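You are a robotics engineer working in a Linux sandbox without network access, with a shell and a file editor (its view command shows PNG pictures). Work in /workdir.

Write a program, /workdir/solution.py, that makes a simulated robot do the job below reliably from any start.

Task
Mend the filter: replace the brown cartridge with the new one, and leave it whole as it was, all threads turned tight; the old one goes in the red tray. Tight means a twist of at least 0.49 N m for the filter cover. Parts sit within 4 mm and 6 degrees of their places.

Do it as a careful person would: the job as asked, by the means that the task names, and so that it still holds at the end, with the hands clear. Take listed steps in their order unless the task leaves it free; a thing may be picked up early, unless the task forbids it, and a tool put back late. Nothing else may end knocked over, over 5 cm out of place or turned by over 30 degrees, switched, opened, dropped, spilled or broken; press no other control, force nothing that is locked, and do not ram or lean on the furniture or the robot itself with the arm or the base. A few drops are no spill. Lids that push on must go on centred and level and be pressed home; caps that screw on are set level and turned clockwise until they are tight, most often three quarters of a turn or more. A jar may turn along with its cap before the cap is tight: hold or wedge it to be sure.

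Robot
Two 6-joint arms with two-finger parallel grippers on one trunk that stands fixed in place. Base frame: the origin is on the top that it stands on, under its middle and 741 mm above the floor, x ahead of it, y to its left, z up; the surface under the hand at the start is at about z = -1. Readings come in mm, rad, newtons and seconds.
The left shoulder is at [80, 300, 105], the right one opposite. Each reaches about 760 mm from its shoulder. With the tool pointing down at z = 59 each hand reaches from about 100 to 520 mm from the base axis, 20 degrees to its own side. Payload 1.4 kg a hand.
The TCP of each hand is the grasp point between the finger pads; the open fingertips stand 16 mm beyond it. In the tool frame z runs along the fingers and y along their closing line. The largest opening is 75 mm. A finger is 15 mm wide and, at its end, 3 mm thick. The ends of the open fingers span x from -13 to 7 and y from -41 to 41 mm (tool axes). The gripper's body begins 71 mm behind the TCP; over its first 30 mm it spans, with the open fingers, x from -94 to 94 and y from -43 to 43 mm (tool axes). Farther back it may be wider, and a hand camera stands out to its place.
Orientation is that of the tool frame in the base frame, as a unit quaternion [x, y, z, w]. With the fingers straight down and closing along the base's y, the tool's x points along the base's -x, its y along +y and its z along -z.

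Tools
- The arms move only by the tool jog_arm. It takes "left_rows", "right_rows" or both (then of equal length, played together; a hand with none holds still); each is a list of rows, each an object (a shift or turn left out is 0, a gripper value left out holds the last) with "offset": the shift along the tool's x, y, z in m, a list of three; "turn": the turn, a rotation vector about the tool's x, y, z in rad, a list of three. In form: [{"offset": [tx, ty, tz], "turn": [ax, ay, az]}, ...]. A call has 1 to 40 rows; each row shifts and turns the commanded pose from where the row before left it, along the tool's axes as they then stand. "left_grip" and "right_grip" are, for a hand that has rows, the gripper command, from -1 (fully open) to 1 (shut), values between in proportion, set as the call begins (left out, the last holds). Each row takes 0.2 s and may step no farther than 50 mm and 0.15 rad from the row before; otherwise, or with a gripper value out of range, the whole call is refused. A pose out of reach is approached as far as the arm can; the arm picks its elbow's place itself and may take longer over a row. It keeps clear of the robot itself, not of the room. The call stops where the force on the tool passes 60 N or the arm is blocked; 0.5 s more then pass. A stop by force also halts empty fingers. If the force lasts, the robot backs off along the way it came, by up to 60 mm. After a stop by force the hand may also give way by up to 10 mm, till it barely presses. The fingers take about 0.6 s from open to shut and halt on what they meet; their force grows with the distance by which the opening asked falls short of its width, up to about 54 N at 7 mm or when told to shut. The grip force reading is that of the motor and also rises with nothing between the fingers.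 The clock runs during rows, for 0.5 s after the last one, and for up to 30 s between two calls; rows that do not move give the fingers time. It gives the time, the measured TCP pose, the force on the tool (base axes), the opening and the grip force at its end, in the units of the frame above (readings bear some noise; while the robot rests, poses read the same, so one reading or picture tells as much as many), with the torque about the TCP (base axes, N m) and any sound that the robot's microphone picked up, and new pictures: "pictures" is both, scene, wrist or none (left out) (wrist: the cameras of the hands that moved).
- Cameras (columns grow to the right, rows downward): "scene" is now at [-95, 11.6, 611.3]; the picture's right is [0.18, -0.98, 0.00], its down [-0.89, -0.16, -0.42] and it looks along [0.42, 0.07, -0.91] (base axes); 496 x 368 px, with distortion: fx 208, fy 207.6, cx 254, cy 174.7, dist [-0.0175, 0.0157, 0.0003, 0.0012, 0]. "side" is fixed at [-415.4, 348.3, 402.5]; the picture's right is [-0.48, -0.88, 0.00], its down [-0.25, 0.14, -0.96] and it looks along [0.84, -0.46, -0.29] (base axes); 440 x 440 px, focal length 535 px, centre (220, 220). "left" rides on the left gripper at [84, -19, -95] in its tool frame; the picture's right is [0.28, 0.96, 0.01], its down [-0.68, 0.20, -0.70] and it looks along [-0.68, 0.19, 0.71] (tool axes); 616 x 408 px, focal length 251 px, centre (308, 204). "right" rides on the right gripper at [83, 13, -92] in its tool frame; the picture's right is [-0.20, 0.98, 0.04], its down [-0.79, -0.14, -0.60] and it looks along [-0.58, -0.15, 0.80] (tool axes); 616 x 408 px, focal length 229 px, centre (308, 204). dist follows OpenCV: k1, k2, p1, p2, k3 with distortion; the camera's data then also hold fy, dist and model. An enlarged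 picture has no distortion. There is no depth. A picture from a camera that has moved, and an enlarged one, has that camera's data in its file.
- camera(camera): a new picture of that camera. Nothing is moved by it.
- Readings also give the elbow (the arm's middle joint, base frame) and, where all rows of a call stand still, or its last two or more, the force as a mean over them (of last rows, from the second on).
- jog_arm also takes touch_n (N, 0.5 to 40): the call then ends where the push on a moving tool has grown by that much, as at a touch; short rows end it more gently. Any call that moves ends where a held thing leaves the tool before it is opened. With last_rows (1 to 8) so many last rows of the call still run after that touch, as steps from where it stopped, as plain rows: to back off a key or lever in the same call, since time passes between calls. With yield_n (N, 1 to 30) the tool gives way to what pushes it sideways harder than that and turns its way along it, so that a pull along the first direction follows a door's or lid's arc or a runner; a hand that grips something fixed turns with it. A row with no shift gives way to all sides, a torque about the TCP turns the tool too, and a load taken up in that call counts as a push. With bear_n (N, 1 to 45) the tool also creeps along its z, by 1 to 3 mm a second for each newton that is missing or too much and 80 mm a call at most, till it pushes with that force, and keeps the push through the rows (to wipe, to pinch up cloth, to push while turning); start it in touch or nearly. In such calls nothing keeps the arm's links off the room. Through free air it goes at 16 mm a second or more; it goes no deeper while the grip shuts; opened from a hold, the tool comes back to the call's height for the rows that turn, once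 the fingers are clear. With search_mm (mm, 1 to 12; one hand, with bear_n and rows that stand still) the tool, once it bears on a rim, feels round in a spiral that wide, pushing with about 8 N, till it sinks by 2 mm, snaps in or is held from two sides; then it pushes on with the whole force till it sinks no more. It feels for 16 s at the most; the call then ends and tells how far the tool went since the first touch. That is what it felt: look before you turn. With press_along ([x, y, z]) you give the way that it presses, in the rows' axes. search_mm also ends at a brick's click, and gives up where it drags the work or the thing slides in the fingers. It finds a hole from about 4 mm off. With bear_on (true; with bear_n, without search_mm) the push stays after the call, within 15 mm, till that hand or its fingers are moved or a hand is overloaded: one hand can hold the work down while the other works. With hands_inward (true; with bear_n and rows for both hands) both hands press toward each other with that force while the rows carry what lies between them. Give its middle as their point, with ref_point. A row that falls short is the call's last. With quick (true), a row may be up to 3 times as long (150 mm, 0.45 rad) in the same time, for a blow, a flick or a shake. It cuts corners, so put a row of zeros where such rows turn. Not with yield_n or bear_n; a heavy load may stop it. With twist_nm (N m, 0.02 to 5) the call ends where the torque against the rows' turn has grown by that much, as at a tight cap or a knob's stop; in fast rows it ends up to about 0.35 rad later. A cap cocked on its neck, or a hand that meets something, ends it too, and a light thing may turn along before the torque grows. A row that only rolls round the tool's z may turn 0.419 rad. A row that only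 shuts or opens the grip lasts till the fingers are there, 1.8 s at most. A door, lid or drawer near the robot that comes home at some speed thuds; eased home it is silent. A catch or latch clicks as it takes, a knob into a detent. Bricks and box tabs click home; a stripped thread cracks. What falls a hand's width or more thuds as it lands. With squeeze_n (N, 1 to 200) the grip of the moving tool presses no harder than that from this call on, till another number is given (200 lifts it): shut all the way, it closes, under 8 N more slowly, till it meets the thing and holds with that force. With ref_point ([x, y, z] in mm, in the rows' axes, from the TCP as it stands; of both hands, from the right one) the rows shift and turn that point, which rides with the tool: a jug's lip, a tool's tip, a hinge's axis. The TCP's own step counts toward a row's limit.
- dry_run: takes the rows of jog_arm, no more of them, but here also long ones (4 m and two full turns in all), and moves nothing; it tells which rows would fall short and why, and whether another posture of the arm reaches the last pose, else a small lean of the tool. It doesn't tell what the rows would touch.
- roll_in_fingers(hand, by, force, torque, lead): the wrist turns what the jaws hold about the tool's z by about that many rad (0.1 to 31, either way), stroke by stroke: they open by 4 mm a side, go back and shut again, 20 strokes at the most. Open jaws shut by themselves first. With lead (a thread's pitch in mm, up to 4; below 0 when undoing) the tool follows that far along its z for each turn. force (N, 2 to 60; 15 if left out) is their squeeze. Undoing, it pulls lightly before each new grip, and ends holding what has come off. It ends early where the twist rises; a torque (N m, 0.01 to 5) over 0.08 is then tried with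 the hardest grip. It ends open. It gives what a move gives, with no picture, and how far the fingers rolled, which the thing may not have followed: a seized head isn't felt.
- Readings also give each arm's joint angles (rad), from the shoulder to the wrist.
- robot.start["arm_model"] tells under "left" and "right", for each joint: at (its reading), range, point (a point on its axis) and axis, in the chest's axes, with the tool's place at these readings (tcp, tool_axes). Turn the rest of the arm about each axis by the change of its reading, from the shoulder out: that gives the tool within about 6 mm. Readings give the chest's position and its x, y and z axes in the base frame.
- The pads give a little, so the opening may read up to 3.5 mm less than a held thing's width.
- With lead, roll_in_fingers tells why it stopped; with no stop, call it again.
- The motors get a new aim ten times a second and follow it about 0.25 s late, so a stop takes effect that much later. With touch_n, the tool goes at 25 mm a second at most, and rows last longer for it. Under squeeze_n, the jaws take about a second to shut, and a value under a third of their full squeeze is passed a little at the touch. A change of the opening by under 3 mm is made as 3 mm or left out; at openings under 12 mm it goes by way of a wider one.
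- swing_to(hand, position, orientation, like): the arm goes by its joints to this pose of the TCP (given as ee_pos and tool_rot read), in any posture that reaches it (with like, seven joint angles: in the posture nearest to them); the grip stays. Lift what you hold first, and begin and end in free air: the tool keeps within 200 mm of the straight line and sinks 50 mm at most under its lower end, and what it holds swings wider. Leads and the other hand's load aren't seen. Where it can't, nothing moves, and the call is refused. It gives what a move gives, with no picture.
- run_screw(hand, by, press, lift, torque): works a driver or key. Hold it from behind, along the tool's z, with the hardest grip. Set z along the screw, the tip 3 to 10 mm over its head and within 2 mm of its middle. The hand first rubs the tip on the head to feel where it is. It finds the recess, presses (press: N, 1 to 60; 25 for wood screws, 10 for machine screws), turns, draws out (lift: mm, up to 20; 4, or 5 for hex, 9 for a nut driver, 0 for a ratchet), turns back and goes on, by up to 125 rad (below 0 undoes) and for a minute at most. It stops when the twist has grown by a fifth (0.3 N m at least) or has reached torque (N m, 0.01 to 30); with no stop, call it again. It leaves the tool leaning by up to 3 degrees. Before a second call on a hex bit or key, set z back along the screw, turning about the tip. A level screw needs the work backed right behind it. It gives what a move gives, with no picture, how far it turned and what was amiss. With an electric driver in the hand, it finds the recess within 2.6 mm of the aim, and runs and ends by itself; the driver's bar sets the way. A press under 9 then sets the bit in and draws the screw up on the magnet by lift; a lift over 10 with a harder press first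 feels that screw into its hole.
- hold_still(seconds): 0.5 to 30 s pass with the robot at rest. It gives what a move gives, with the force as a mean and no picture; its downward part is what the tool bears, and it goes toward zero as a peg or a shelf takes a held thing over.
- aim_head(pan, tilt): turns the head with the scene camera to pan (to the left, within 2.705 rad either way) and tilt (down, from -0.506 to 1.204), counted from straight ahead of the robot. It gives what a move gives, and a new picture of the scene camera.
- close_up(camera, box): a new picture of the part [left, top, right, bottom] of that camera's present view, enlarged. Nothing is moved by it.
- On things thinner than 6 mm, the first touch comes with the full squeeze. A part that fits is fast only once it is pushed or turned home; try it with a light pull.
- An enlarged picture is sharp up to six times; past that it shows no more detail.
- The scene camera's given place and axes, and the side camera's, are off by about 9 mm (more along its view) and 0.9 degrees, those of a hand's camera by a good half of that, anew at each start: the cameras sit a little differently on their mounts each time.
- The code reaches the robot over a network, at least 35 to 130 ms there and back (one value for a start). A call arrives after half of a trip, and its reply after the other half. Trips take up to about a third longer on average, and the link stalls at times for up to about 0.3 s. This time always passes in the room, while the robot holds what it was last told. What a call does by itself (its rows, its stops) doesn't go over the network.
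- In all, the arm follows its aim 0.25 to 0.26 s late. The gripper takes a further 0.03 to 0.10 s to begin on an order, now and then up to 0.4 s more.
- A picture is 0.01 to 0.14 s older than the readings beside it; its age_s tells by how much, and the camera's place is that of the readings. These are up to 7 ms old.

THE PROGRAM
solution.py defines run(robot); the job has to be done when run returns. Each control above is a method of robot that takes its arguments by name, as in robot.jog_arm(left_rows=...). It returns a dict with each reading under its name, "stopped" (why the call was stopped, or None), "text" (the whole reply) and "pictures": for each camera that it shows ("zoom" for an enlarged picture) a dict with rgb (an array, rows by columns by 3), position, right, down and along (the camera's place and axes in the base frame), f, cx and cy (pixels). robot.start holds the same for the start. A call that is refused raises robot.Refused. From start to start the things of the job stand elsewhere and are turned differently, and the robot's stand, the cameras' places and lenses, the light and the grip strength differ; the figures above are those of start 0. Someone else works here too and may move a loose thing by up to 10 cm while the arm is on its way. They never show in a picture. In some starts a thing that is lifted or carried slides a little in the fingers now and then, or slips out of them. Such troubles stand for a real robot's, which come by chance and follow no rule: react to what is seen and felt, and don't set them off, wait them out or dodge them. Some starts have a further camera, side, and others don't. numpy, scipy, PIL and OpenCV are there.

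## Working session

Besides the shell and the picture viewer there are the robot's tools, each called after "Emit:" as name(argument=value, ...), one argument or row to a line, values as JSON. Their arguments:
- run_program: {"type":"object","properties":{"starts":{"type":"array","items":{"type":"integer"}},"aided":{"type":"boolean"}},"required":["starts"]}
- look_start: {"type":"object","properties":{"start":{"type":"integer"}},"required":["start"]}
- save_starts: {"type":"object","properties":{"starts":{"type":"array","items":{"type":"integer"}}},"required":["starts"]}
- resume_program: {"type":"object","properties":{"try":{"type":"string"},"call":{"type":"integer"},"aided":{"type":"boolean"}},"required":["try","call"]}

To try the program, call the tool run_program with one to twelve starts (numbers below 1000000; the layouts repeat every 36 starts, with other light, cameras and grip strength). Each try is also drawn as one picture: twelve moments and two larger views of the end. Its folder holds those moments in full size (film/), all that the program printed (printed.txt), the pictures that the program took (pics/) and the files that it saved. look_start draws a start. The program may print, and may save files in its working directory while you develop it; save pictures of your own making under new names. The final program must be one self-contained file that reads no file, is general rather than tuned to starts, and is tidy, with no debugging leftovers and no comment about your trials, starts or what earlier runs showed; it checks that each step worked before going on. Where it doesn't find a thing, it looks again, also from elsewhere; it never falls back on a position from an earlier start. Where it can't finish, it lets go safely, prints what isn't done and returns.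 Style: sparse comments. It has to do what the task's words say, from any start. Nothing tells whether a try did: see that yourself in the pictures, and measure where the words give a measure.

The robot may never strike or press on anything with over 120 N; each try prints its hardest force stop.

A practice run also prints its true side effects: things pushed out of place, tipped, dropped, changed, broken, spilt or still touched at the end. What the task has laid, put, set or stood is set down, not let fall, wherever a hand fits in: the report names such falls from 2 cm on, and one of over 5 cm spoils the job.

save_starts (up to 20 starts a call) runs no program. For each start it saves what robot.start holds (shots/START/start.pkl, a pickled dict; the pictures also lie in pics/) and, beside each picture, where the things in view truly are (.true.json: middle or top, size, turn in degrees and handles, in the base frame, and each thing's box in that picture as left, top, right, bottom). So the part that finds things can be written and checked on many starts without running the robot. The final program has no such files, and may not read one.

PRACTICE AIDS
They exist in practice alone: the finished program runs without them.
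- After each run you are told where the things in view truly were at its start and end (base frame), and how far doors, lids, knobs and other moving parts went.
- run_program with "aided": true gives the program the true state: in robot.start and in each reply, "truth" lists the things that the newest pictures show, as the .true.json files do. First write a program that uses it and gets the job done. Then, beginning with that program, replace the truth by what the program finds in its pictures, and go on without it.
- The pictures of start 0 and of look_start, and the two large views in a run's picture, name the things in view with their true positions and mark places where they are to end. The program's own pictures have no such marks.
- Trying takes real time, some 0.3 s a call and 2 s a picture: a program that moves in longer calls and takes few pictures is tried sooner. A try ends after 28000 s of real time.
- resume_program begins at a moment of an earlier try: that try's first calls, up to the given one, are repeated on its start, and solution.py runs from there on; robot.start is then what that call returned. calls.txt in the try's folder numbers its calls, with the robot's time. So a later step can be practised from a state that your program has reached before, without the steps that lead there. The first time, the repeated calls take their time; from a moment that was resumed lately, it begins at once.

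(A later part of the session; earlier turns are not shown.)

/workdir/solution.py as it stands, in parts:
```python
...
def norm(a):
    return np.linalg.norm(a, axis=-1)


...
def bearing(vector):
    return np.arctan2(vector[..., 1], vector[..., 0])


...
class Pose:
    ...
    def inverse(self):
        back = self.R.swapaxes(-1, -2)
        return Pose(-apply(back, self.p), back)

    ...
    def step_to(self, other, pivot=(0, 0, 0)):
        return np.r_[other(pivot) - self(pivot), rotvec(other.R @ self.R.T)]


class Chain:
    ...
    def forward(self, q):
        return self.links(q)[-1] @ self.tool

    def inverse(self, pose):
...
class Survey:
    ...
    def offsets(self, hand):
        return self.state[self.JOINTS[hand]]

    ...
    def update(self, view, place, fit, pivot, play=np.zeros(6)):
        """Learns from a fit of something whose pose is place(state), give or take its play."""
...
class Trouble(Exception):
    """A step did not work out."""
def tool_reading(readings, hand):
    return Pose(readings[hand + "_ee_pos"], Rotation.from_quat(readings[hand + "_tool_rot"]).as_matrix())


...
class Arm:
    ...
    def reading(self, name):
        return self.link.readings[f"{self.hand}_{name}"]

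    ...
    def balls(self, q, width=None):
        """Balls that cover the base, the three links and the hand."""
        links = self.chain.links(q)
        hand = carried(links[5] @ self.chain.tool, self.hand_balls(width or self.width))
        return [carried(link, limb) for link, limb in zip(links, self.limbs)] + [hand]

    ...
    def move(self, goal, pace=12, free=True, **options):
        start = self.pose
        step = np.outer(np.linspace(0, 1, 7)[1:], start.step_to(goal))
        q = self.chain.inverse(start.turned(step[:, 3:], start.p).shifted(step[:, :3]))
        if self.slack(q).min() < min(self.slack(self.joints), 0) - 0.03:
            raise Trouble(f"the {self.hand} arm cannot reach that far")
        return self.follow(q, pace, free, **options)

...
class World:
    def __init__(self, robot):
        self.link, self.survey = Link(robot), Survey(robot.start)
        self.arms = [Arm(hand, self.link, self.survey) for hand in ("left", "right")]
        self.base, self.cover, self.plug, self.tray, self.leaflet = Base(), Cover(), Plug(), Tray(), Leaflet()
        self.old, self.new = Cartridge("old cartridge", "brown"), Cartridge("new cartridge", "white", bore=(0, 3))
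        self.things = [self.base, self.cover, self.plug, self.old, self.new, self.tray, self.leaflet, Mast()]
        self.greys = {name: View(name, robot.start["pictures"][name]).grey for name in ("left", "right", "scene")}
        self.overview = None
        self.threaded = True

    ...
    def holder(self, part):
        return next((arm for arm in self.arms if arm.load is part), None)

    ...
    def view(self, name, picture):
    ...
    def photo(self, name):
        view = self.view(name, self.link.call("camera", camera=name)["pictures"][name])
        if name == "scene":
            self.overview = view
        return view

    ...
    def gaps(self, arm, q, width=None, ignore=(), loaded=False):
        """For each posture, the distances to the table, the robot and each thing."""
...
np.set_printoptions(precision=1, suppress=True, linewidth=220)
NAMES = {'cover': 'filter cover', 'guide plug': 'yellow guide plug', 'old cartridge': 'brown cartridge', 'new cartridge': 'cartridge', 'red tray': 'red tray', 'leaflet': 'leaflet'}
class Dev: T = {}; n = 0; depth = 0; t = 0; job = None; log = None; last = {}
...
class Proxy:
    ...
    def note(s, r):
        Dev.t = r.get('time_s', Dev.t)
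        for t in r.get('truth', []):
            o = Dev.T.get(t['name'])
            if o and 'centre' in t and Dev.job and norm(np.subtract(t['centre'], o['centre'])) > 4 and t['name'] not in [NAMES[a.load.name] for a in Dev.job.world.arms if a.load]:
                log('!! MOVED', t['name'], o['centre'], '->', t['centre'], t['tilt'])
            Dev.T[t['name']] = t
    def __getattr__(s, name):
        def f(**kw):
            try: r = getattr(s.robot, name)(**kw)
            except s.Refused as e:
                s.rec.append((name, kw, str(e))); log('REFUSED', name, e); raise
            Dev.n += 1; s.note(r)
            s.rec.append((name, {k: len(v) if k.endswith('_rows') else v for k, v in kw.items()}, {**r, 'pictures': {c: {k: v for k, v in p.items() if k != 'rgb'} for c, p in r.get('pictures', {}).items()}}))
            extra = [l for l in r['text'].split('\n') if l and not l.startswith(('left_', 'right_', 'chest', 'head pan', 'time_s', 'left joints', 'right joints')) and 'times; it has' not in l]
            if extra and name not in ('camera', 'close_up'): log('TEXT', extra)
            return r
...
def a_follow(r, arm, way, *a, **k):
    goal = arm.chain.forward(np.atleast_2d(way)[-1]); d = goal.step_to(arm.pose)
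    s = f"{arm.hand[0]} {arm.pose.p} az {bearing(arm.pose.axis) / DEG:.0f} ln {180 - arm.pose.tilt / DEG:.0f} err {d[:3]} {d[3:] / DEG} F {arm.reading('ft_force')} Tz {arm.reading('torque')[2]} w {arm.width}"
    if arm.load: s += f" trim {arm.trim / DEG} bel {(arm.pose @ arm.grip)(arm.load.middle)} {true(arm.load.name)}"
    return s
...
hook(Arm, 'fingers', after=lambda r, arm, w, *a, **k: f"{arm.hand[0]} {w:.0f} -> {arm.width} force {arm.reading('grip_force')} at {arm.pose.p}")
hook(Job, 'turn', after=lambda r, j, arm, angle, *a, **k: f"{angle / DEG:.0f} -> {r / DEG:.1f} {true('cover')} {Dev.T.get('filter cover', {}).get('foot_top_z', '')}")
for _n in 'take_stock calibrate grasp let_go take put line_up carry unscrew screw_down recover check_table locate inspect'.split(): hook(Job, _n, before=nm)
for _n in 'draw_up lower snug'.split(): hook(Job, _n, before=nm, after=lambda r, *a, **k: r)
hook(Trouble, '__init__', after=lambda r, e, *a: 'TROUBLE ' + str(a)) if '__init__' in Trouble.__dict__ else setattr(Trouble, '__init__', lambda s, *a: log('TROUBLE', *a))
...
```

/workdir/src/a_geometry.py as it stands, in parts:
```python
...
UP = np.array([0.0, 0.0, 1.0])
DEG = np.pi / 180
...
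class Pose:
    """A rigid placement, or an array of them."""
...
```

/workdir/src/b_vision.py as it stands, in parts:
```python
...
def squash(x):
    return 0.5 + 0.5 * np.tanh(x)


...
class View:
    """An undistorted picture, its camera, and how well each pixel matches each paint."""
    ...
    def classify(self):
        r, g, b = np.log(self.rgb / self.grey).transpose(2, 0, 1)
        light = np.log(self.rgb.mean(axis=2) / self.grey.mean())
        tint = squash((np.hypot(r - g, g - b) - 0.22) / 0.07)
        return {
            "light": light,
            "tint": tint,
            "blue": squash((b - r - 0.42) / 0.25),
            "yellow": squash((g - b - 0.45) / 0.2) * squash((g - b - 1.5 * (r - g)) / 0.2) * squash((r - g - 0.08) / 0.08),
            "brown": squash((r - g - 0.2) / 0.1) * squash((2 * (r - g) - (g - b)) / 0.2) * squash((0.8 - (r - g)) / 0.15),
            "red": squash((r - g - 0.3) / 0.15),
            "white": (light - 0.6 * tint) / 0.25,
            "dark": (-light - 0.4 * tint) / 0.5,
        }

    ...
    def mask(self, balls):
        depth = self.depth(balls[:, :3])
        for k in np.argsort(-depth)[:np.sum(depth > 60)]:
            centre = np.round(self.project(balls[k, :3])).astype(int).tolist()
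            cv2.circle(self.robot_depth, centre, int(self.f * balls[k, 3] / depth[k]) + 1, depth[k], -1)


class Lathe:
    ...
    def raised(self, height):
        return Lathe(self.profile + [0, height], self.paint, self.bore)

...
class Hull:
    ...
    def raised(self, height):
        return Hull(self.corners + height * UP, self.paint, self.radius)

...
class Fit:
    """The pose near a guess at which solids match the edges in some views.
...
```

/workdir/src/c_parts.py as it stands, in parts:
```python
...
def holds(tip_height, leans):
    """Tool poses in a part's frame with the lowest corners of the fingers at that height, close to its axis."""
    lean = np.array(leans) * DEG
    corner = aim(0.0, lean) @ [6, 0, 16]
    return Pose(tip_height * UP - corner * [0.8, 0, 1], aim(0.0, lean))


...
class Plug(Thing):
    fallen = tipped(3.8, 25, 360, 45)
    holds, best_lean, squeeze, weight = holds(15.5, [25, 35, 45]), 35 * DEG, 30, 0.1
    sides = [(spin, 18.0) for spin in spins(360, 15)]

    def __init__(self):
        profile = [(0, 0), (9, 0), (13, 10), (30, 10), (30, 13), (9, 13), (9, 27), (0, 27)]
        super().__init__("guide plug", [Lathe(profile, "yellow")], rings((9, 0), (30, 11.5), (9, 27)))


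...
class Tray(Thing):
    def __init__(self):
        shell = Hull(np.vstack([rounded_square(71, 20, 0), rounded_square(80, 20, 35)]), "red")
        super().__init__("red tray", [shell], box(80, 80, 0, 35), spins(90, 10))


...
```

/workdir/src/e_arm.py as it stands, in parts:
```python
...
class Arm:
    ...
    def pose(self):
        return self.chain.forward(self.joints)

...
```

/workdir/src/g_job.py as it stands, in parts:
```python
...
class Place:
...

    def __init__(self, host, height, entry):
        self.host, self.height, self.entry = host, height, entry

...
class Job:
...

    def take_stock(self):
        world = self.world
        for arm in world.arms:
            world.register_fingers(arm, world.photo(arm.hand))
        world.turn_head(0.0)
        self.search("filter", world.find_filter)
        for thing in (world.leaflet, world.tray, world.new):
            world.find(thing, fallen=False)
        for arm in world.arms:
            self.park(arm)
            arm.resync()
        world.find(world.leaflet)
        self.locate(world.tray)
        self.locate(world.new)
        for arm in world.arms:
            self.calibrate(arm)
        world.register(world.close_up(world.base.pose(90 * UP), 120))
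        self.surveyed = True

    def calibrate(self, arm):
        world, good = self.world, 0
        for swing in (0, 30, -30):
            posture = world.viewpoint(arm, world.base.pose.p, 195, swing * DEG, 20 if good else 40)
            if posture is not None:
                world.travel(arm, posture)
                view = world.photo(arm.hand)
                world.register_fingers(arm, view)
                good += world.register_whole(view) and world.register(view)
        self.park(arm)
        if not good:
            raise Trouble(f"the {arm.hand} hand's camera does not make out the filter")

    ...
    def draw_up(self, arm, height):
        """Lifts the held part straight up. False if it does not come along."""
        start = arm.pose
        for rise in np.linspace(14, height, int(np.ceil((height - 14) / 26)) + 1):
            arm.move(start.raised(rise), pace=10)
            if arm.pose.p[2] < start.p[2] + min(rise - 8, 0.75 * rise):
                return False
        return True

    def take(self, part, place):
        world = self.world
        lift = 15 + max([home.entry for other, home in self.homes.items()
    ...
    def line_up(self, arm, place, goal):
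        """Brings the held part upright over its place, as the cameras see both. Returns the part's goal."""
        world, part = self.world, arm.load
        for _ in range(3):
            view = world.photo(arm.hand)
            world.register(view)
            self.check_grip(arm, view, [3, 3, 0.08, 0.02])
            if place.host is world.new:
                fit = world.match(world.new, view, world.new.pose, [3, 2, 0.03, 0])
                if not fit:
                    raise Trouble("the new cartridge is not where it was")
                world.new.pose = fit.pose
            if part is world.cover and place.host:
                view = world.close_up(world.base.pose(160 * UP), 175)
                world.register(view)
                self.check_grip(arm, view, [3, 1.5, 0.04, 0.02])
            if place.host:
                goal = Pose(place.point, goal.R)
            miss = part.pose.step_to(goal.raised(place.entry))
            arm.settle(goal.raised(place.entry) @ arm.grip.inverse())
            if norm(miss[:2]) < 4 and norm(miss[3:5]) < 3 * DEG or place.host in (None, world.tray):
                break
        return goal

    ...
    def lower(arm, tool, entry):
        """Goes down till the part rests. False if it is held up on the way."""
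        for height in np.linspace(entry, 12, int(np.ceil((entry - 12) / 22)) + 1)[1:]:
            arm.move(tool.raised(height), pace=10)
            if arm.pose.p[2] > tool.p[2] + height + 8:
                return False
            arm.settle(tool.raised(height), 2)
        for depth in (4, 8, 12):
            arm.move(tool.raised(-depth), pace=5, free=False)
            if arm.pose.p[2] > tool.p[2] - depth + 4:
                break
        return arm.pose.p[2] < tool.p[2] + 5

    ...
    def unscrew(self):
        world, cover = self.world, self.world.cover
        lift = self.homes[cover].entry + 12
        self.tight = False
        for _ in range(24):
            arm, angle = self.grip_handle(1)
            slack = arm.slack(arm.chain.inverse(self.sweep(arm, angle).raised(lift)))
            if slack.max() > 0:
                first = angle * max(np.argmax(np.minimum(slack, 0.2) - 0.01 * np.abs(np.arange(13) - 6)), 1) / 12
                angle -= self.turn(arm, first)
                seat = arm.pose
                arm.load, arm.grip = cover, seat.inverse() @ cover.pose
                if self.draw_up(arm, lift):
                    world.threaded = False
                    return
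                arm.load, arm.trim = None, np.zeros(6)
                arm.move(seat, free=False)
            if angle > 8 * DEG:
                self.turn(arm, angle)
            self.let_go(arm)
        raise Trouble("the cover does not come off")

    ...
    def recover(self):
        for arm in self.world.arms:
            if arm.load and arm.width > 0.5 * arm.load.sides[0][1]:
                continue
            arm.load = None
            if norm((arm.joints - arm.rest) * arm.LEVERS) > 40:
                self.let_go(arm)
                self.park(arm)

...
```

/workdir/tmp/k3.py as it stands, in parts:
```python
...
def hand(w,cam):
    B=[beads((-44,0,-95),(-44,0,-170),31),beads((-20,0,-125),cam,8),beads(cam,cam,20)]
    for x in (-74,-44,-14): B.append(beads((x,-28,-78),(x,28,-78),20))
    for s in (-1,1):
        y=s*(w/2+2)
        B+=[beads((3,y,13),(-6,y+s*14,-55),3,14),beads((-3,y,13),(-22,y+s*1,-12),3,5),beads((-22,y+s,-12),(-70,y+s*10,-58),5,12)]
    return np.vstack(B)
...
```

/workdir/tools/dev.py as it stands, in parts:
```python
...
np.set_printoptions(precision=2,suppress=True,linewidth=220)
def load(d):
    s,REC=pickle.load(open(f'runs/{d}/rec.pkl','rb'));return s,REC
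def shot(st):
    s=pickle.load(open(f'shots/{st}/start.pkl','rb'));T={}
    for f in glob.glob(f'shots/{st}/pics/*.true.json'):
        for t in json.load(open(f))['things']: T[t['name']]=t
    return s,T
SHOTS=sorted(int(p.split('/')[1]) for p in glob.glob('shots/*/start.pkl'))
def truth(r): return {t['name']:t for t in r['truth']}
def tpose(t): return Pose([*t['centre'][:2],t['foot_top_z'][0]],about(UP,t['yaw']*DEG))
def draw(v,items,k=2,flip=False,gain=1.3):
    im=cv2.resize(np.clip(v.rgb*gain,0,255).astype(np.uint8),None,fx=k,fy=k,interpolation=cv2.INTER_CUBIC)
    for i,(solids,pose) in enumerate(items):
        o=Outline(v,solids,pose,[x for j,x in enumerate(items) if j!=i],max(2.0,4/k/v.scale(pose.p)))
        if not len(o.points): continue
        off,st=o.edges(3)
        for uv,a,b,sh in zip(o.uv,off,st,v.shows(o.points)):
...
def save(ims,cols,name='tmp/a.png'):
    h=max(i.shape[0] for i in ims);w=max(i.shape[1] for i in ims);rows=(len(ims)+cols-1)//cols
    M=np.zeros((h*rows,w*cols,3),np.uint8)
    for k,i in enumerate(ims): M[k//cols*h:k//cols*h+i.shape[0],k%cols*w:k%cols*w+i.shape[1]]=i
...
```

View /workdir/tmp/a.png

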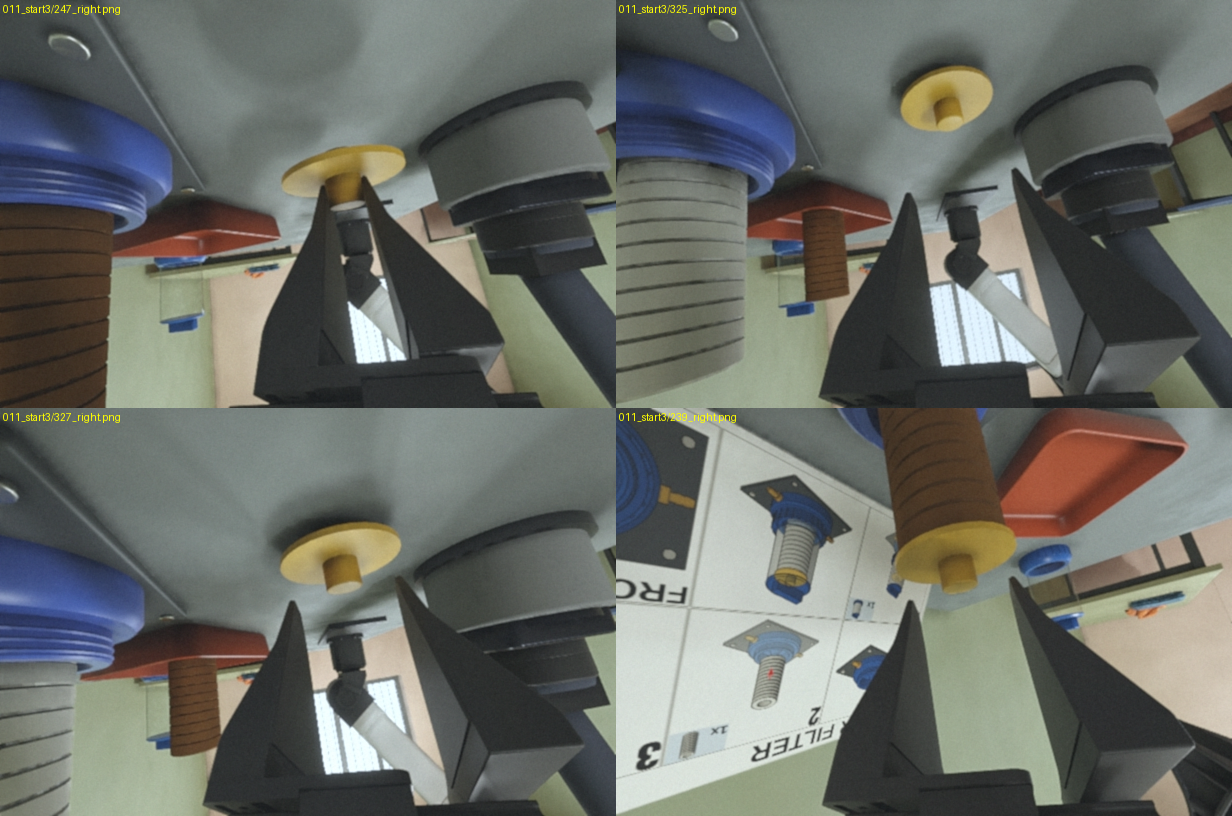

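```bash
cd /workdir && cat > tmp/a.py <<'E'
exec(open('tools/dev.py').read())
from PIL import Image
def pic(f):
    d=json.load(open(f+'.json'));d['rgb']=np.array(Image.open(f+'.png').convert('RGB'));return d
g=View('right',pic('runs/011_start3/pics/000_right')).grey;print(g)
ims=[]
for n,uv,z in ((325,(331,97),7),(327,(341,144),7)):
    v=View('right',pic(f'runs/011_start3/pics/{n}_right'),g)
    ray=v.pose.R@np.r_[(np.array(uv)-v.centre)/v.f,1];d=60*v.f/(93 if n==325 else 121)
    p=v.pose.p+ray*d;P=Plug()
    f=Fit([v],P.solids,Pose(p-12*UP),[6,6,0.05,0],P.middle);print(f.quality,f.length,f.pose.tilt/DEG)
    im=draw(v,[(P.solids,f.pose)],k=4,gain=1)[4*(uv[1]-60):4*(uv[1]+60),4*(uv[0]-75):4*(uv[0]+75)];ims.append(im)
    m=cv2.resize((v.maps['yellow']*255).astype(np.uint8),None,fx=4,fy=4)[4*(uv[1]-60):4*(uv[1]+60),4*(uv[0]-75):4*(uv[0]+75)];ims.append(np.dstack([m]*3))
    print(v.rgb[uv[1],uv[0]+35],v.rgb[uv[1]+15,uv[0]])
save(ims,2)
E
python3 tmp/a.py
```

```text
[128.22 138.19 132.92]
0.45901639344262296 112.0 0.7766503171893145
[190.49 174.63 121.14] [143.47 114.4   44.96]
0.5203252032520326 128.0 0.667646639332901
[196.09 182.   130.58] [135.75 106.79  45.33]
```

View /workdir/tmp/a.png

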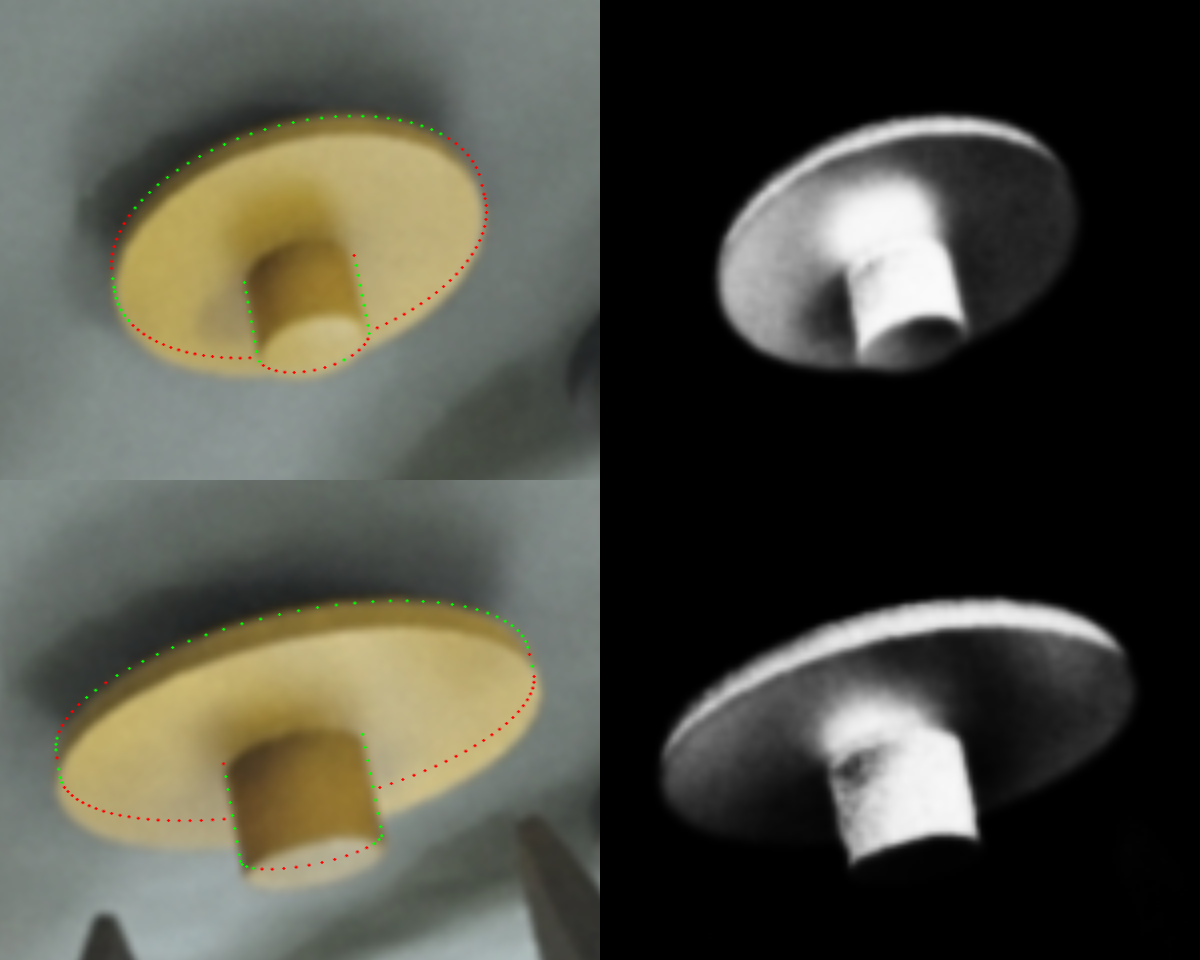

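```bash
cd /workdir && cat > tools/hooks.py <<'E'


# ---- development hooks
import pickle, time, traceback, base64, zlib
np.set_printoptions(precision=1, suppress=True, linewidth=220)
NAMES = {'cover': 'filter cover', 'guide plug': 'yellow guide plug', 'old cartridge': 'brown cartridge', 'new cartridge': 'cartridge', 'red tray': 'red tray', 'leaflet': 'leaflet'}
class Dev: T = {}; n = 0; npic = 0; depth = 0; t = 0; job = None; log = None; cases = []; snaps = {}; moves = []; resume = None; exp = None; rel = {}
def v(x, k=1): return '[' + ' '.join(f'{a:.{k}f}' for a in np.ravel(x)) + ']'
def log(*a): print(f'{Dev.n:4d} {Dev.t:4.0f} ' + ' ' * Dev.depth, *a, file=Dev.log, flush=True)
def true(name):
    t = Dev.T.get(NAMES.get(name))
    return f"T{v(t['centre'], 0)} y{t['yaw']:.0f} t{t['tilt']}" if t else ''
def flat(o):
    d = {}
    for k, x in vars(o).items():
        if isinstance(x, Pose) and k in ('pose', 'grip'): d[k] = ('Pose', x.p.copy(), x.R.copy())
        elif isinstance(x, Thing) and k == 'load': d[k] = ('Thing', x.name)
        elif k in ('corners', 'planes', 'middle', 'radius', 'extent', 'rest', 'scale', 'foot'): pass
        elif isinstance(x, (np.ndarray, float, int, bool, np.bool_)) or k == 'greys': d[k] = ('', pickle.loads(pickle.dumps(x)))
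    return d
def members(job):
    w = job.world
    return {'job': job, 'world': w, 'survey': w.survey, **{a.hand: a for a in w.arms}, **{t.name: t for t in w.things}}
def restore(job, snap):
    M = members(job)
    for name, d in snap.items():
        for k, (kind, *x) in d.items():
            x = Pose(*x) if kind == 'Pose' else M[x[0]] if kind else x[0]
            if name in M and (not isinstance(x, np.ndarray) or np.shape(getattr(M[name], k, x)) == x.shape): setattr(M[name], k, x)
class Proxy:
    def __init__(s, robot):
        s.robot = robot; s.start = robot.start; s.Refused = robot.Refused; s.rec = []; s.note(robot.start)
    def note(s, r):
        Dev.t = r.get('time_s', Dev.t)
        held = {NAMES[a.load.name]: a for a in Dev.job.world.arms if a.load} if Dev.job else {}
        for t in r.get('truth', []):
            o = Dev.T.get(t['name'])
            if o and 'centre' in t and norm(np.subtract(t['centre'], o['centre'])) > 4 and t['name'] not in held:
                log('!! MOVED', t['name'], v(o['centre'], 0), '->', v(t['centre'], 0), 'tilt', t['tilt'])
            Dev.T[t['name']] = t
    def __getattr__(s, name):
        def f(**kw):
            if Dev.job: Dev.snaps[Dev.n] = {k: flat(o) for k, o in members(Dev.job).items()}
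            try: r = getattr(s.robot, name)(**kw)
            except s.Refused as e:
                log('REFUSED', name, e); raise
            Dev.n += 1; s.note(r)
            for p in r.get('pictures', {}).values(): p['index'] = Dev.npic; Dev.npic += 1
            s.rec.append((name, {k: len(x) if k.endswith('_rows') else x for k, x in kw.items()}, {**r, 'pictures': {c: {k: x for k, x in p.items() if k != 'rgb'} for c, p in r.get('pictures', {}).items()}}))
            extra = [l for l in r['text'].split('\n') if l and not l.startswith(('left_', 'right_', 'chest', 'head pan', 'time_s', 'left joints', 'right joints')) and 'times; it has' not in l]
            if extra and name not in ('camera', 'close_up', 'dry_run'): log('TEXT', extra)
            return r
        return f
def hook(cls, name, before=None, after=None):
    f = getattr(cls, name, None)
    if f is None: return
    static = isinstance(cls.__dict__.get(name), staticmethod)
    def g(*a, **k):
        if before: log(name, before(*a, **k)); Dev.depth += 1
        t = time.process_time()
        try: r = f(*a, **k)
        finally: Dev.depth -= bool(before)
        if after:
            x = after(r, *a, **k)
            if x is not None: log(name + '>', x, f'({time.process_time() - t:.0f}s cpu)' if time.process_time() - t > 3 and not before else '')
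        return r
    setattr(cls, name, staticmethod(g) if static else g)
def nm(*a, **k): return ' '.join(x.name if isinstance(x, Thing) else x.hand if isinstance(x, Arm) else '' for x in a).strip()
def a_follow(r, arm, way, *a, **k):
    goal = arm.chain.forward(np.atleast_2d(way)[-1]); d = goal.step_to(arm.pose)
    Dev.moves.append(dict(n=Dev.n, hand=arm.hand, cmd=arm.chain.inverse(arm.command), meas=arm.chain.inverse(tool_reading(arm.link.readings, arm.hand)), drag=arm.drag.copy(), miss=arm.joints - np.atleast_2d(way)[-1],
                          free=(a[1] if len(a) > 1 else k.get('free', True)), load=arm.load.name if arm.load else None, truth=Dev.T.get(NAMES[arm.load.name]) if arm.load else None, force=arm.reading('ft_force'), torque=arm.reading('torque')))
    s = f"{arm.hand[0]}{v(arm.pose.p, 0)} az{bearing(arm.pose.axis) / DEG:.0f} ln{180 - arm.pose.tilt / DEG:.0f} e{v(d[:3])}{norm(d[3:]) / DEG:.1f} F{v(arm.reading('ft_force'), 0)} Tz{arm.reading('torque')[2]} w{arm.width:.0f}"
    if arm.load: s += f" B{v((arm.pose @ arm.grip)(arm.load.middle), 0)} {true(arm.load.name)}"
    return s
def a_match(r, w, thing, view, guess, doubt, *a, **k):
    f = Dev.fit
    Dev.cases[-1].update(thing=thing.name, ok=r is not None, truth=Dev.T.get(NAMES.get(thing.name)), held=w.holder(thing) is not None)
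    if f.length == 0: return None
    d = guess.step_to(f.pose, thing.middle)
    return f"{thing.name} {view.name if isinstance(view, View) else '+'.join(x.name for x in view)} {'ok' if r else 'NO'} q{f.quality:.2f} L{f.length:.0f} d{v(d[:3])}{v(d[3:] / DEG)} at{v(f.pose(thing.middle))} y{f.pose.yaw / DEG:.0f} t{f.pose.tilt / DEG:.1f} {true(thing.name)}"
def solid(s): return ('Lathe', s.profile, s.paint, s.bore) if isinstance(s, Lathe) else ('Hull', s.corners, s.paint, s.radius)
def group(g): return [([solid(s) for s in solids], (at.p, at.R)) for solids, at in g]
def a_fit(r, f, views, solids, guess, doubt, pivot, others=()):
    Dev.fit = f
    Dev.cases.append(dict(n=Dev.n, views=[dict(name=x.name, picture=x.meta, grey=x.grey, pose=(x.pose.p, x.pose.R), fingers=group(x.fingers), masks=x.masks) for x in views], solids=group([(solids, guess)]), doubt=doubt, pivot=pivot,
                          others=group(others), pose=(f.pose.p, f.pose.R), quality=f.quality, length=f.length, thing=None))
def a_view(r, x, name, picture, *a): x.meta = {k: y for k, y in picture.items() if k != 'rgb'}; x.masks = []
def a_stock(r, job):
    sv = job.world.survey
    return f"base{v(sv.state[:3])} L{v(sv.offsets('left') / DEG)} R{v(sv.offsets('right') / DEG)} {true('cover')}"
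hook(View, '__init__', after=a_view); hook(View, 'mask', after=lambda r, x, balls: x.masks.append(balls.astype(np.float32)))
hook(Fit, '__init__', after=a_fit); hook(Arm, 'follow', after=a_follow); hook(World, 'match', after=a_match)
hook(World, 'register_whole', after=lambda r, w, x: f'{x.name} {r} q{Dev.fit.quality:.2f} L{Dev.fit.length}')
hook(World, 'route', after=lambda r, w, arm, goal: (lambda g: f"{len(r)} legs, least gap {g:.0f}" if g < 15 else None)(min(w.gaps(arm, np.linspace(a, b, 20), loaded=arm.load is not None).min() for a, b in itertools.pairwise([arm.joints, *r]))))
hook(Arm, 'fingers', after=lambda r, arm, w, *a, **k: f"{arm.hand[0]} {w:.0f} -> {arm.width} force {arm.reading('grip_force')} at{v(arm.pose.p)}")
hook(Job, 'turn', after=lambda r, j, arm, angle, *a, **k: f"{angle / DEG:.0f} -> {r / DEG:.1f} {true('cover')}")
hook(Job, 'take_stock', before=nm, after=a_stock)
for _n in 'calibrate grasp take put line_up carry unscrew screw_down recover inspect give_up'.split(): hook(Job, _n, before=nm)
for _n in 'draw_up lower snug'.split(): hook(Job, _n, before=nm, after=lambda r, *a, **k: r)
Trouble.__init__ = lambda s, *a: log('TROUBLE', *a)
def a_job(r, job, robot):
    Dev.job = job
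    if Dev.resume:
        restore(job, Dev.resume[1]); job.world.link.readings.update(robot.robot.start)
        for arm in job.world.arms: arm.in_step = False
        job.world.photo('scene')
hook(Job, '__init__', after=a_job)
_run = run
def run(robot):
    Dev.log = Dev.log or open('log.txt', 'w'); p = Proxy(robot)
    if Dev.resume:
        p.start = Dev.resume[0]; Dev.n = Dev.resume[2]
        for pic in p.start['pictures'].values(): pic['rgb'] = np.full(pic['shape'], 128, np.uint8)
    try:
        if Dev.exp: Dev.exp(Job(p))
        else: _run(p)
    except Exception:
        log(traceback.format_exc()); print('CRASH', traceback.format_exc().splitlines()[-1])
    finally:
        log('END', *[f'| {n} {true(n)}' for n in NAMES])
        start = {**p.start, 'pictures': {c: {**{k: x for k, x in q.items() if k != 'rgb'}, 'shape': np.shape(q['rgb'])} for c, q in p.start['pictures'].items()}}
        pickle.dump(dict(start=start, calls=p.rec, cases=Dev.cases, snaps=Dev.snaps, moves=Dev.moves), open('rec.pkl', 'wb'))
E
cat > tools/build.py <<'E'
# build.py [final] [exp.py] [RUN:CALL]   (exp.py defines exp(job); RUN:CALL embeds the state for resume_program)
import glob,sys,pickle,base64,zlib
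s=''.join(open(f).read() for f in sorted(glob.glob('src/*.py')))
if 'final' not in sys.argv: s+=open('tools/hooks.py').read()
for f in sys.argv[1:]:
    if f.endswith('.py'):
        t=open(f).read();s+=t+('\nDev.exp = exp\n' if 'def exp(' in t else '')
    if ':' in f:
        run,n=f.split(':');r=pickle.load(open(f'runs/{run}/rec.pkl','rb'))
        s+=f"\nDev.resume = pickle.loads(zlib.decompress(base64.b64decode({base64.b64encode(zlib.compress(pickle.dumps((r['start'],r['snaps'][int(n)],int(n)))))!r})))\n"
open('solution.py','w').write(s);compile(s,'solution.py','exec');print(len(s.splitlines()),'lines')
E
python3 - <<'E'
import re
s=open('/workdir/tools/dev.py').read()
s=s.replace("""def load(d):
    s,REC=pickle.load(open(f'runs/{d}/rec.pkl','rb'));return s,REC
""","""def load(d):
    r=pickle.load(open(f'runs/{d}/rec.pkl','rb'))
    files=sorted((f for f in glob.glob(f'runs/{d}/pics/*.png') if '/000_' not in f),key=lambda f:int(f.split('/')[-1].split('_')[0]))
    for c in r['cases']:
        c['run']=d
        for x in c['views']: x['file']=files[x['picture']['index']] if x['picture']['index']<len(files) else None
    return r
def ungroup(g): return [([globals()[s[0]](*s[1:]) for s in solids],Pose(*at)) for solids,at in g]
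def unview(x):
    v=View(x['name'],{**x['picture'],'rgb':cv2.imread(x['file'])[:,:,::-1]},x['grey']);v.pose=Pose(*x['pose']);v.fingers=ungroup(x['fingers'])
    for m in x['masks']: v.mask(m.astype(float))
    return v
def refit(c):
    views=[unview(x) for x in c['views']];(solids,guess),=ungroup(c['solids']);others=ungroup(c['others'])
    return Fit(views,solids,guess,c['doubt'],c['pivot'],others),views,solids,others
""")
open('/workdir/tools/dev.py','w').write(s)

s=open('/workdir/src/b_vision.py').read()
s=s.replace('''"yellow": squash((g - b - 0.45) / 0.2) * squash((g - b - 1.5 * (r - g)) / 0.2) * squash((r - g - 0.08) / 0.08),''','''"yellow": squash((g - b - 0.2) / 0.1) * squash((0.36 - np.abs(np.arctan2(r - g, g - b) - 0.3)) / 0.12),''')
open('/workdir/src/b_vision.py','w').write(s)

s=open('/workdir/src/g_job.py').read()
s=s.replace('''        start = arm.pose
        for rise in np.linspace(14, height, int(np.ceil((height - 14) / 26)) + 1):
            arm.move(start.raised(rise), pace=10)
            if arm.pose.p[2] < start.p[2] + min(rise - 8, 0.75 * rise):
                return False
        return True
''','''        start = arm.pose
        arm.move(start.raised(18), pace=10, free=False)
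        if arm.pose.p[2] < start.p[2] + 3.5:
            arm.move(start, free=False)
            return False
        for rise in np.linspace(18, height, int(np.ceil((height - 18) / 26)) + 1)[1:]:
            arm.move(start.raised(rise), pace=10)
        return True
''')
s=s.replace('''                arm.load, arm.trim = None, np.zeros(6)
                arm.move(seat, free=False)
''','''                arm.load = None
''')
s=s.replace("for depth in (4, 8, 12):","for depth in (2, 5, 8, 12):").replace("tool.p[2] - depth + 4:","tool.p[2] - depth + 3:")
open('/workdir/src/g_job.py','w').write(s)
s=open('/workdir/src/c_parts.py').read()
s=s.replace("holds(15.5, [25, 35, 45])","holds(16.5, [25, 35, 45])")
open('/workdir/src/c_parts.py','w').write(s)
E
python3 tools/build.py
```

```text
1626 lines
```

Emit:
run_program(
  starts=[1,2,3,4,5,7,8,10],
  aided=true,
)

```text
start 1: the program ran to its end; ended at 482 s after 275 calls; force stops 0; side effects: none; picture: runs/012_start1/film.png
truly, at the start (base frame, mm): cartridge middle [175.0, -46.0, 60.0], turned -39.0 degrees; yellow guide plug middle [334.0, 109.0, 146.0], turned -88.0 degrees; filter cover middle [334.0, 109.0, 109.0], turned -88.0 degrees; brown cartridge middle [334.0, 109.0, 80.0], turned -88.0 degrees; scrap top [252.0, 315.0, 1.0], turned -109.0 degrees; red tray middle [252.0, 315.0, 15.0], turned -109.0 degrees; leaflet middle [628.0, 240.0, 130.0], turned -90.0 degrees
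truly, at the end (base frame, mm): cartridge middle [175.0, -46.0, 60.0], turned -39.0 degrees; yellow guide plug middle [293.0, -108.0, 11.0], turned -88.0 degrees; filter cover middle [431.0, 280.0, 78.0], turned -179.0 degrees; brown cartridge middle [418.0, -2.0, 25.0], turned -46.0 degrees; scrap top [252.0, 315.0, 1.0], turned -109.0 degrees; red tray middle [252.0, 315.0, 15.0], turned -109.0 degrees; leaflet middle [628.0, 240.0, 130.0], turned -90.0 degrees
the right arm was stopped: stopped in row 12 (right hand): the arm was blocked; the commanded pose is now the measured one
the old cartridge is not where it was
the old cartridge is not where it was
the old cartridge is not where it was

start 2: the program ran to its end; ended at 418 s after 222 calls; force stops 0; side effects: wr guide is still touched; picture: runs/012_start2/film.png
truly, at the start (base frame, mm): cartridge middle [387.0, -233.0, 56.0], turned 43.0 degrees; yellow guide plug middle [353.0, 6.0, 142.0], turned -86.0 degrees; filter cover middle [353.0, 6.0, 105.0], turned -86.0 degrees; brown cartridge middle [353.0, 6.0, 76.0], turned -86.0 degrees; scrap top [397.0, 287.0, -3.0], turned -113.0 degrees; red tray middle [397.0, 287.0, 11.0], turned -113.0 degrees; leaflet middle [582.0, -39.0, 126.0], turned -90.0 degrees
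truly, at the end (base frame, mm): cartridge middle [387.0, -233.0, 56.0], turned 43.0 degrees; yellow guide plug middle [294.0, -288.0, 261.0], turned -119.0 degrees; filter cover middle [143.0, 94.0, 74.0], turned 134.0 degrees; brown cartridge middle [245.0, -50.0, 21.0], turned -162.0 degrees; scrap top [397.0, 287.0, -3.0], turned -113.0 degrees; red tray middle [397.0, 287.0, 11.0], turned -113.0 degrees; leaflet middle [582.0, -39.0, 126.0], turned -90.0 degrees
the right arm was stopped: out of reach
the right arm was stopped: out of reach
the right arm was stopped: out of reach
the right arm was stopped: out of reach

start 3: the program ran to its end; ended at 484 s after 245 calls; force stops 0; side effects: wr guide is still touched; picture: runs/012_start3/film.png
truly, at the start (base frame, mm): cartridge middle [253.0, -282.0, 55.0], turned -140.0 degrees; yellow guide plug middle [285.0, -56.0, 141.0], turned -99.0 degrees; filter cover middle [285.0, -56.0, 104.0], turned -99.0 degrees; brown cartridge middle [285.0, -56.0, 75.0], turned -99.0 degrees; scrap top [287.0, 156.0, -3.0], turned -66.0 degrees; red tray middle [287.0, 156.0, 10.0], turned -66.0 degrees; leaflet middle [498.0, -104.0, 125.0], turned -103.0 degrees
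truly, at the end (base frame, mm): cartridge middle [253.0, -282.0, 55.0], turned -140.0 degrees; yellow guide plug middle [301.0, 294.0, 267.0], turned -53.0 degrees; filter cover middle [420.0, 377.0, 74.0], turned -165.0 degrees; brown cartridge middle [120.0, -10.0, 20.0], turned 178.0 degrees; scrap top [287.0, 156.0, -3.0], turned -66.0 degrees; red tray middle [287.0, 156.0, 10.0], turned -66.0 degrees; leaflet middle [498.0, -104.0, 125.0], turned -103.0 degrees
the guide plug does not go down into its place
the left arm was stopped: out of reach
the left arm was stopped: out of reach
the left arm was stopped: out of reach

start 4: the program ran to its end; ended at 992 s after 561 calls; force stops 0; side effects: none; picture: runs/012_start4/film.png
truly, at the start (base frame, mm): cartridge middle [312.0, -192.0, 58.0], turned 48.0 degrees; yellow guide plug middle [348.0, -48.0, 144.0], turned -98.0 degrees; filter cover middle [348.0, -48.0, 107.0], turned -98.0 degrees; brown cartridge middle [348.0, -48.0, 78.0], turned -98.0 degrees; scrap top [199.0, 157.0, 0.0], turned -115.0 degrees; leaflet middle [526.0, -105.0, 128.0], turned -97.0 degrees; red tray middle [199.0, 157.0, 13.0], turned -115.0 degrees
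truly, at the end (base frame, mm): cartridge middle [349.0, -48.0, 78.0], turned 78.0 degrees; yellow guide plug middle [349.0, -48.0, 146.0], turned -90.0 degrees; filter cover middle [348.0, -48.0, 107.0], turned -45.0 degrees; brown cartridge middle [201.0, 161.0, 62.0], turned -61.0 degrees; scrap top [199.0, 157.0, 0.0], turned -115.0 degrees; red tray middle [199.0, 157.0, 13.0], turned -115.0 degrees; leaflet middle [526.0, -105.0, 128.0], turned -97.0 degrees
the left hand did not get hold of the cover
the cover does not come up
the left hand did not get hold of the cover
the left hand did not get hold of the cover

start 5: the program ran to its end; ended at 1044 s after 601 calls; force stops 0; side effects: none; picture: runs/012_start5/film.png
truly, at the start (base frame, mm): cartridge middle [233.0, -190.0, 58.0], turned -19.0 degrees; yellow guide plug middle [284.0, -46.0, 144.0], turned -93.0 degrees; filter cover middle [284.0, -46.0, 107.0], turned -93.0 degrees; brown cartridge middle [284.0, -46.0, 78.0], turned -93.0 degrees; scrap top [258.0, 225.0, -1.0], turned -85.0 degrees; red tray middle [258.0, 225.0, 13.0], turned -85.0 degrees; leaflet middle [509.0, -119.0, 128.0], turned -79.0 degrees
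truly, at the end (base frame, mm): cartridge middle [283.0, -48.0, 78.0], turned -4.0 degrees; yellow guide plug middle [283.0, -46.0, 144.0], turned -95.0 degrees; filter cover middle [284.0, -46.0, 107.0], turned -62.0 degrees; brown cartridge middle [260.0, 215.0, 62.0], turned -18.0 degrees; red tray middle [258.0, 225.0, 13.0], turned -85.0 degrees; leaflet middle [509.0, -119.0, 128.0], turned -79.0 degrees
the cover does not come up
the cover does not come up
the cover does not come up
the cover does not come up

start 7: the program ran to its end; ended at 460 s after 230 calls; force stops 0; side effects: wr guide is still touched; picture: runs/012_start7/film.png
truly, at the start (base frame, mm): cartridge middle [162.0, -99.0, 59.0], turned -9.0 degrees; yellow guide plug middle [346.0, -65.0, 145.0], turned -96.0 degrees; filter cover middle [346.0, -65.0, 107.0], turned -96.0 degrees; brown cartridge middle [346.0, -65.0, 79.0], turned -96.0 degrees; scrap top [231.0, 166.0, 0.0], turned -101.0 degrees; red tray middle [231.0, 166.0, 14.0], turned -101.0 degrees; leaflet middle [605.0, -31.0, 129.0], turned -91.0 degrees
truly, at the end (base frame, mm): cartridge middle [162.0, -99.0, 59.0], turned -9.0 degrees; yellow guide plug middle [310.0, -296.0, 262.0], turned -131.0 degrees; filter cover middle [357.0, 340.0, 77.0], turned -162.0 degrees; brown cartridge middle [282.0, -294.0, 202.0], turned -131.0 degrees; scrap top [231.0, 166.0, 0.0], turned -101.0 degrees; red tray middle [231.0, 166.0, 14.0], turned -101.0 degrees; leaflet middle [605.0, -31.0, 129.0], turned -91.0 degrees
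the guide plug does not go down into its place
the right hand cannot bring the guide plug to its place
the right hand cannot bring the guide plug to its place
the right hand cannot bring the guide plug to its place

start 8: the program ran to its end; ended at 998 s after 591 calls; force stops 0; side effects: none; picture: runs/012_start8/film.png
truly, at the start (base frame, mm): cartridge middle [140.0, -164.0, 53.0], turned -89.0 degrees; yellow guide plug middle [338.0, 7.0, 139.0], turned -90.0 degrees; filter cover middle [338.0, 7.0, 102.0], turned -90.0 degrees; brown cartridge middle [338.0, 7.0, 73.0], turned -90.0 degrees; scrap top [355.0, 210.0, -6.0], turned -91.0 degrees; red tray middle [355.0, 210.0, 8.0], turned -91.0 degrees; leaflet middle [606.0, -70.0, 123.0], turned -105.0 degrees
truly, at the end (base frame, mm): cartridge middle [337.0, 8.0, 73.0], turned -45.0 degrees; yellow guide plug middle [337.0, 9.0, 140.0], turned -93.0 degrees; filter cover middle [338.0, 7.0, 102.0], turned -46.0 degrees; brown cartridge middle [359.0, 202.0, 57.0], turned -44.0 degrees; scrap top [355.0, 210.0, -6.0], turned -91.0 degrees; red tray middle [355.0, 210.0, 8.0], turned -91.0 degrees; leaflet middle [606.0, -70.0, 123.0], turned -105.0 degrees
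the cover does not come up
the cover does not come up
the cover does not come up
the cover does not come up

start 10: the program ran to its end; ended at 578 s after 474 calls; force stops 0; side effects: none; picture: runs/012_start10/film.png
truly, at the start (base frame, mm): cartridge middle [234.0, -201.0, 55.0], turned 98.0 degrees; yellow guide plug middle [339.0, -43.0, 141.0], turned -99.0 degrees; filter cover middle [339.0, -43.0, 104.0], turned -99.0 degrees; brown cartridge middle [339.0, -43.0, 75.0], turned -99.0 degrees; scrap top [345.0, 238.0, -3.0], turned -97.0 degrees; red tray middle [345.0, 238.0, 10.0], turned -97.0 degrees; leaflet middle [590.0, -169.0, 125.0], turned -116.0 degrees
truly, at the end (base frame, mm): cartridge middle [340.0, -43.0, 75.0], turned 129.0 degrees; yellow guide plug middle [320.0, -383.0, 6.0], turned -151.0 degrees; filter cover middle [161.0, 56.0, 74.0], turned 118.0 degrees; brown cartridge middle [351.0, 233.0, 59.0], turned -47.0 degrees; scrap top [345.0, 238.0, -3.0], turned -97.0 degrees; red tray middle [345.0, 238.0, 10.0], turned -97.0 degrees; leaflet middle [590.0, -169.0, 125.0], turned -116.0 degrees
the old cartridge is nowhere to be seen
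the old cartridge is nowhere to be seen
the old cartridge is nowhere to be seen
the old cartridge is nowhere to be seen
```

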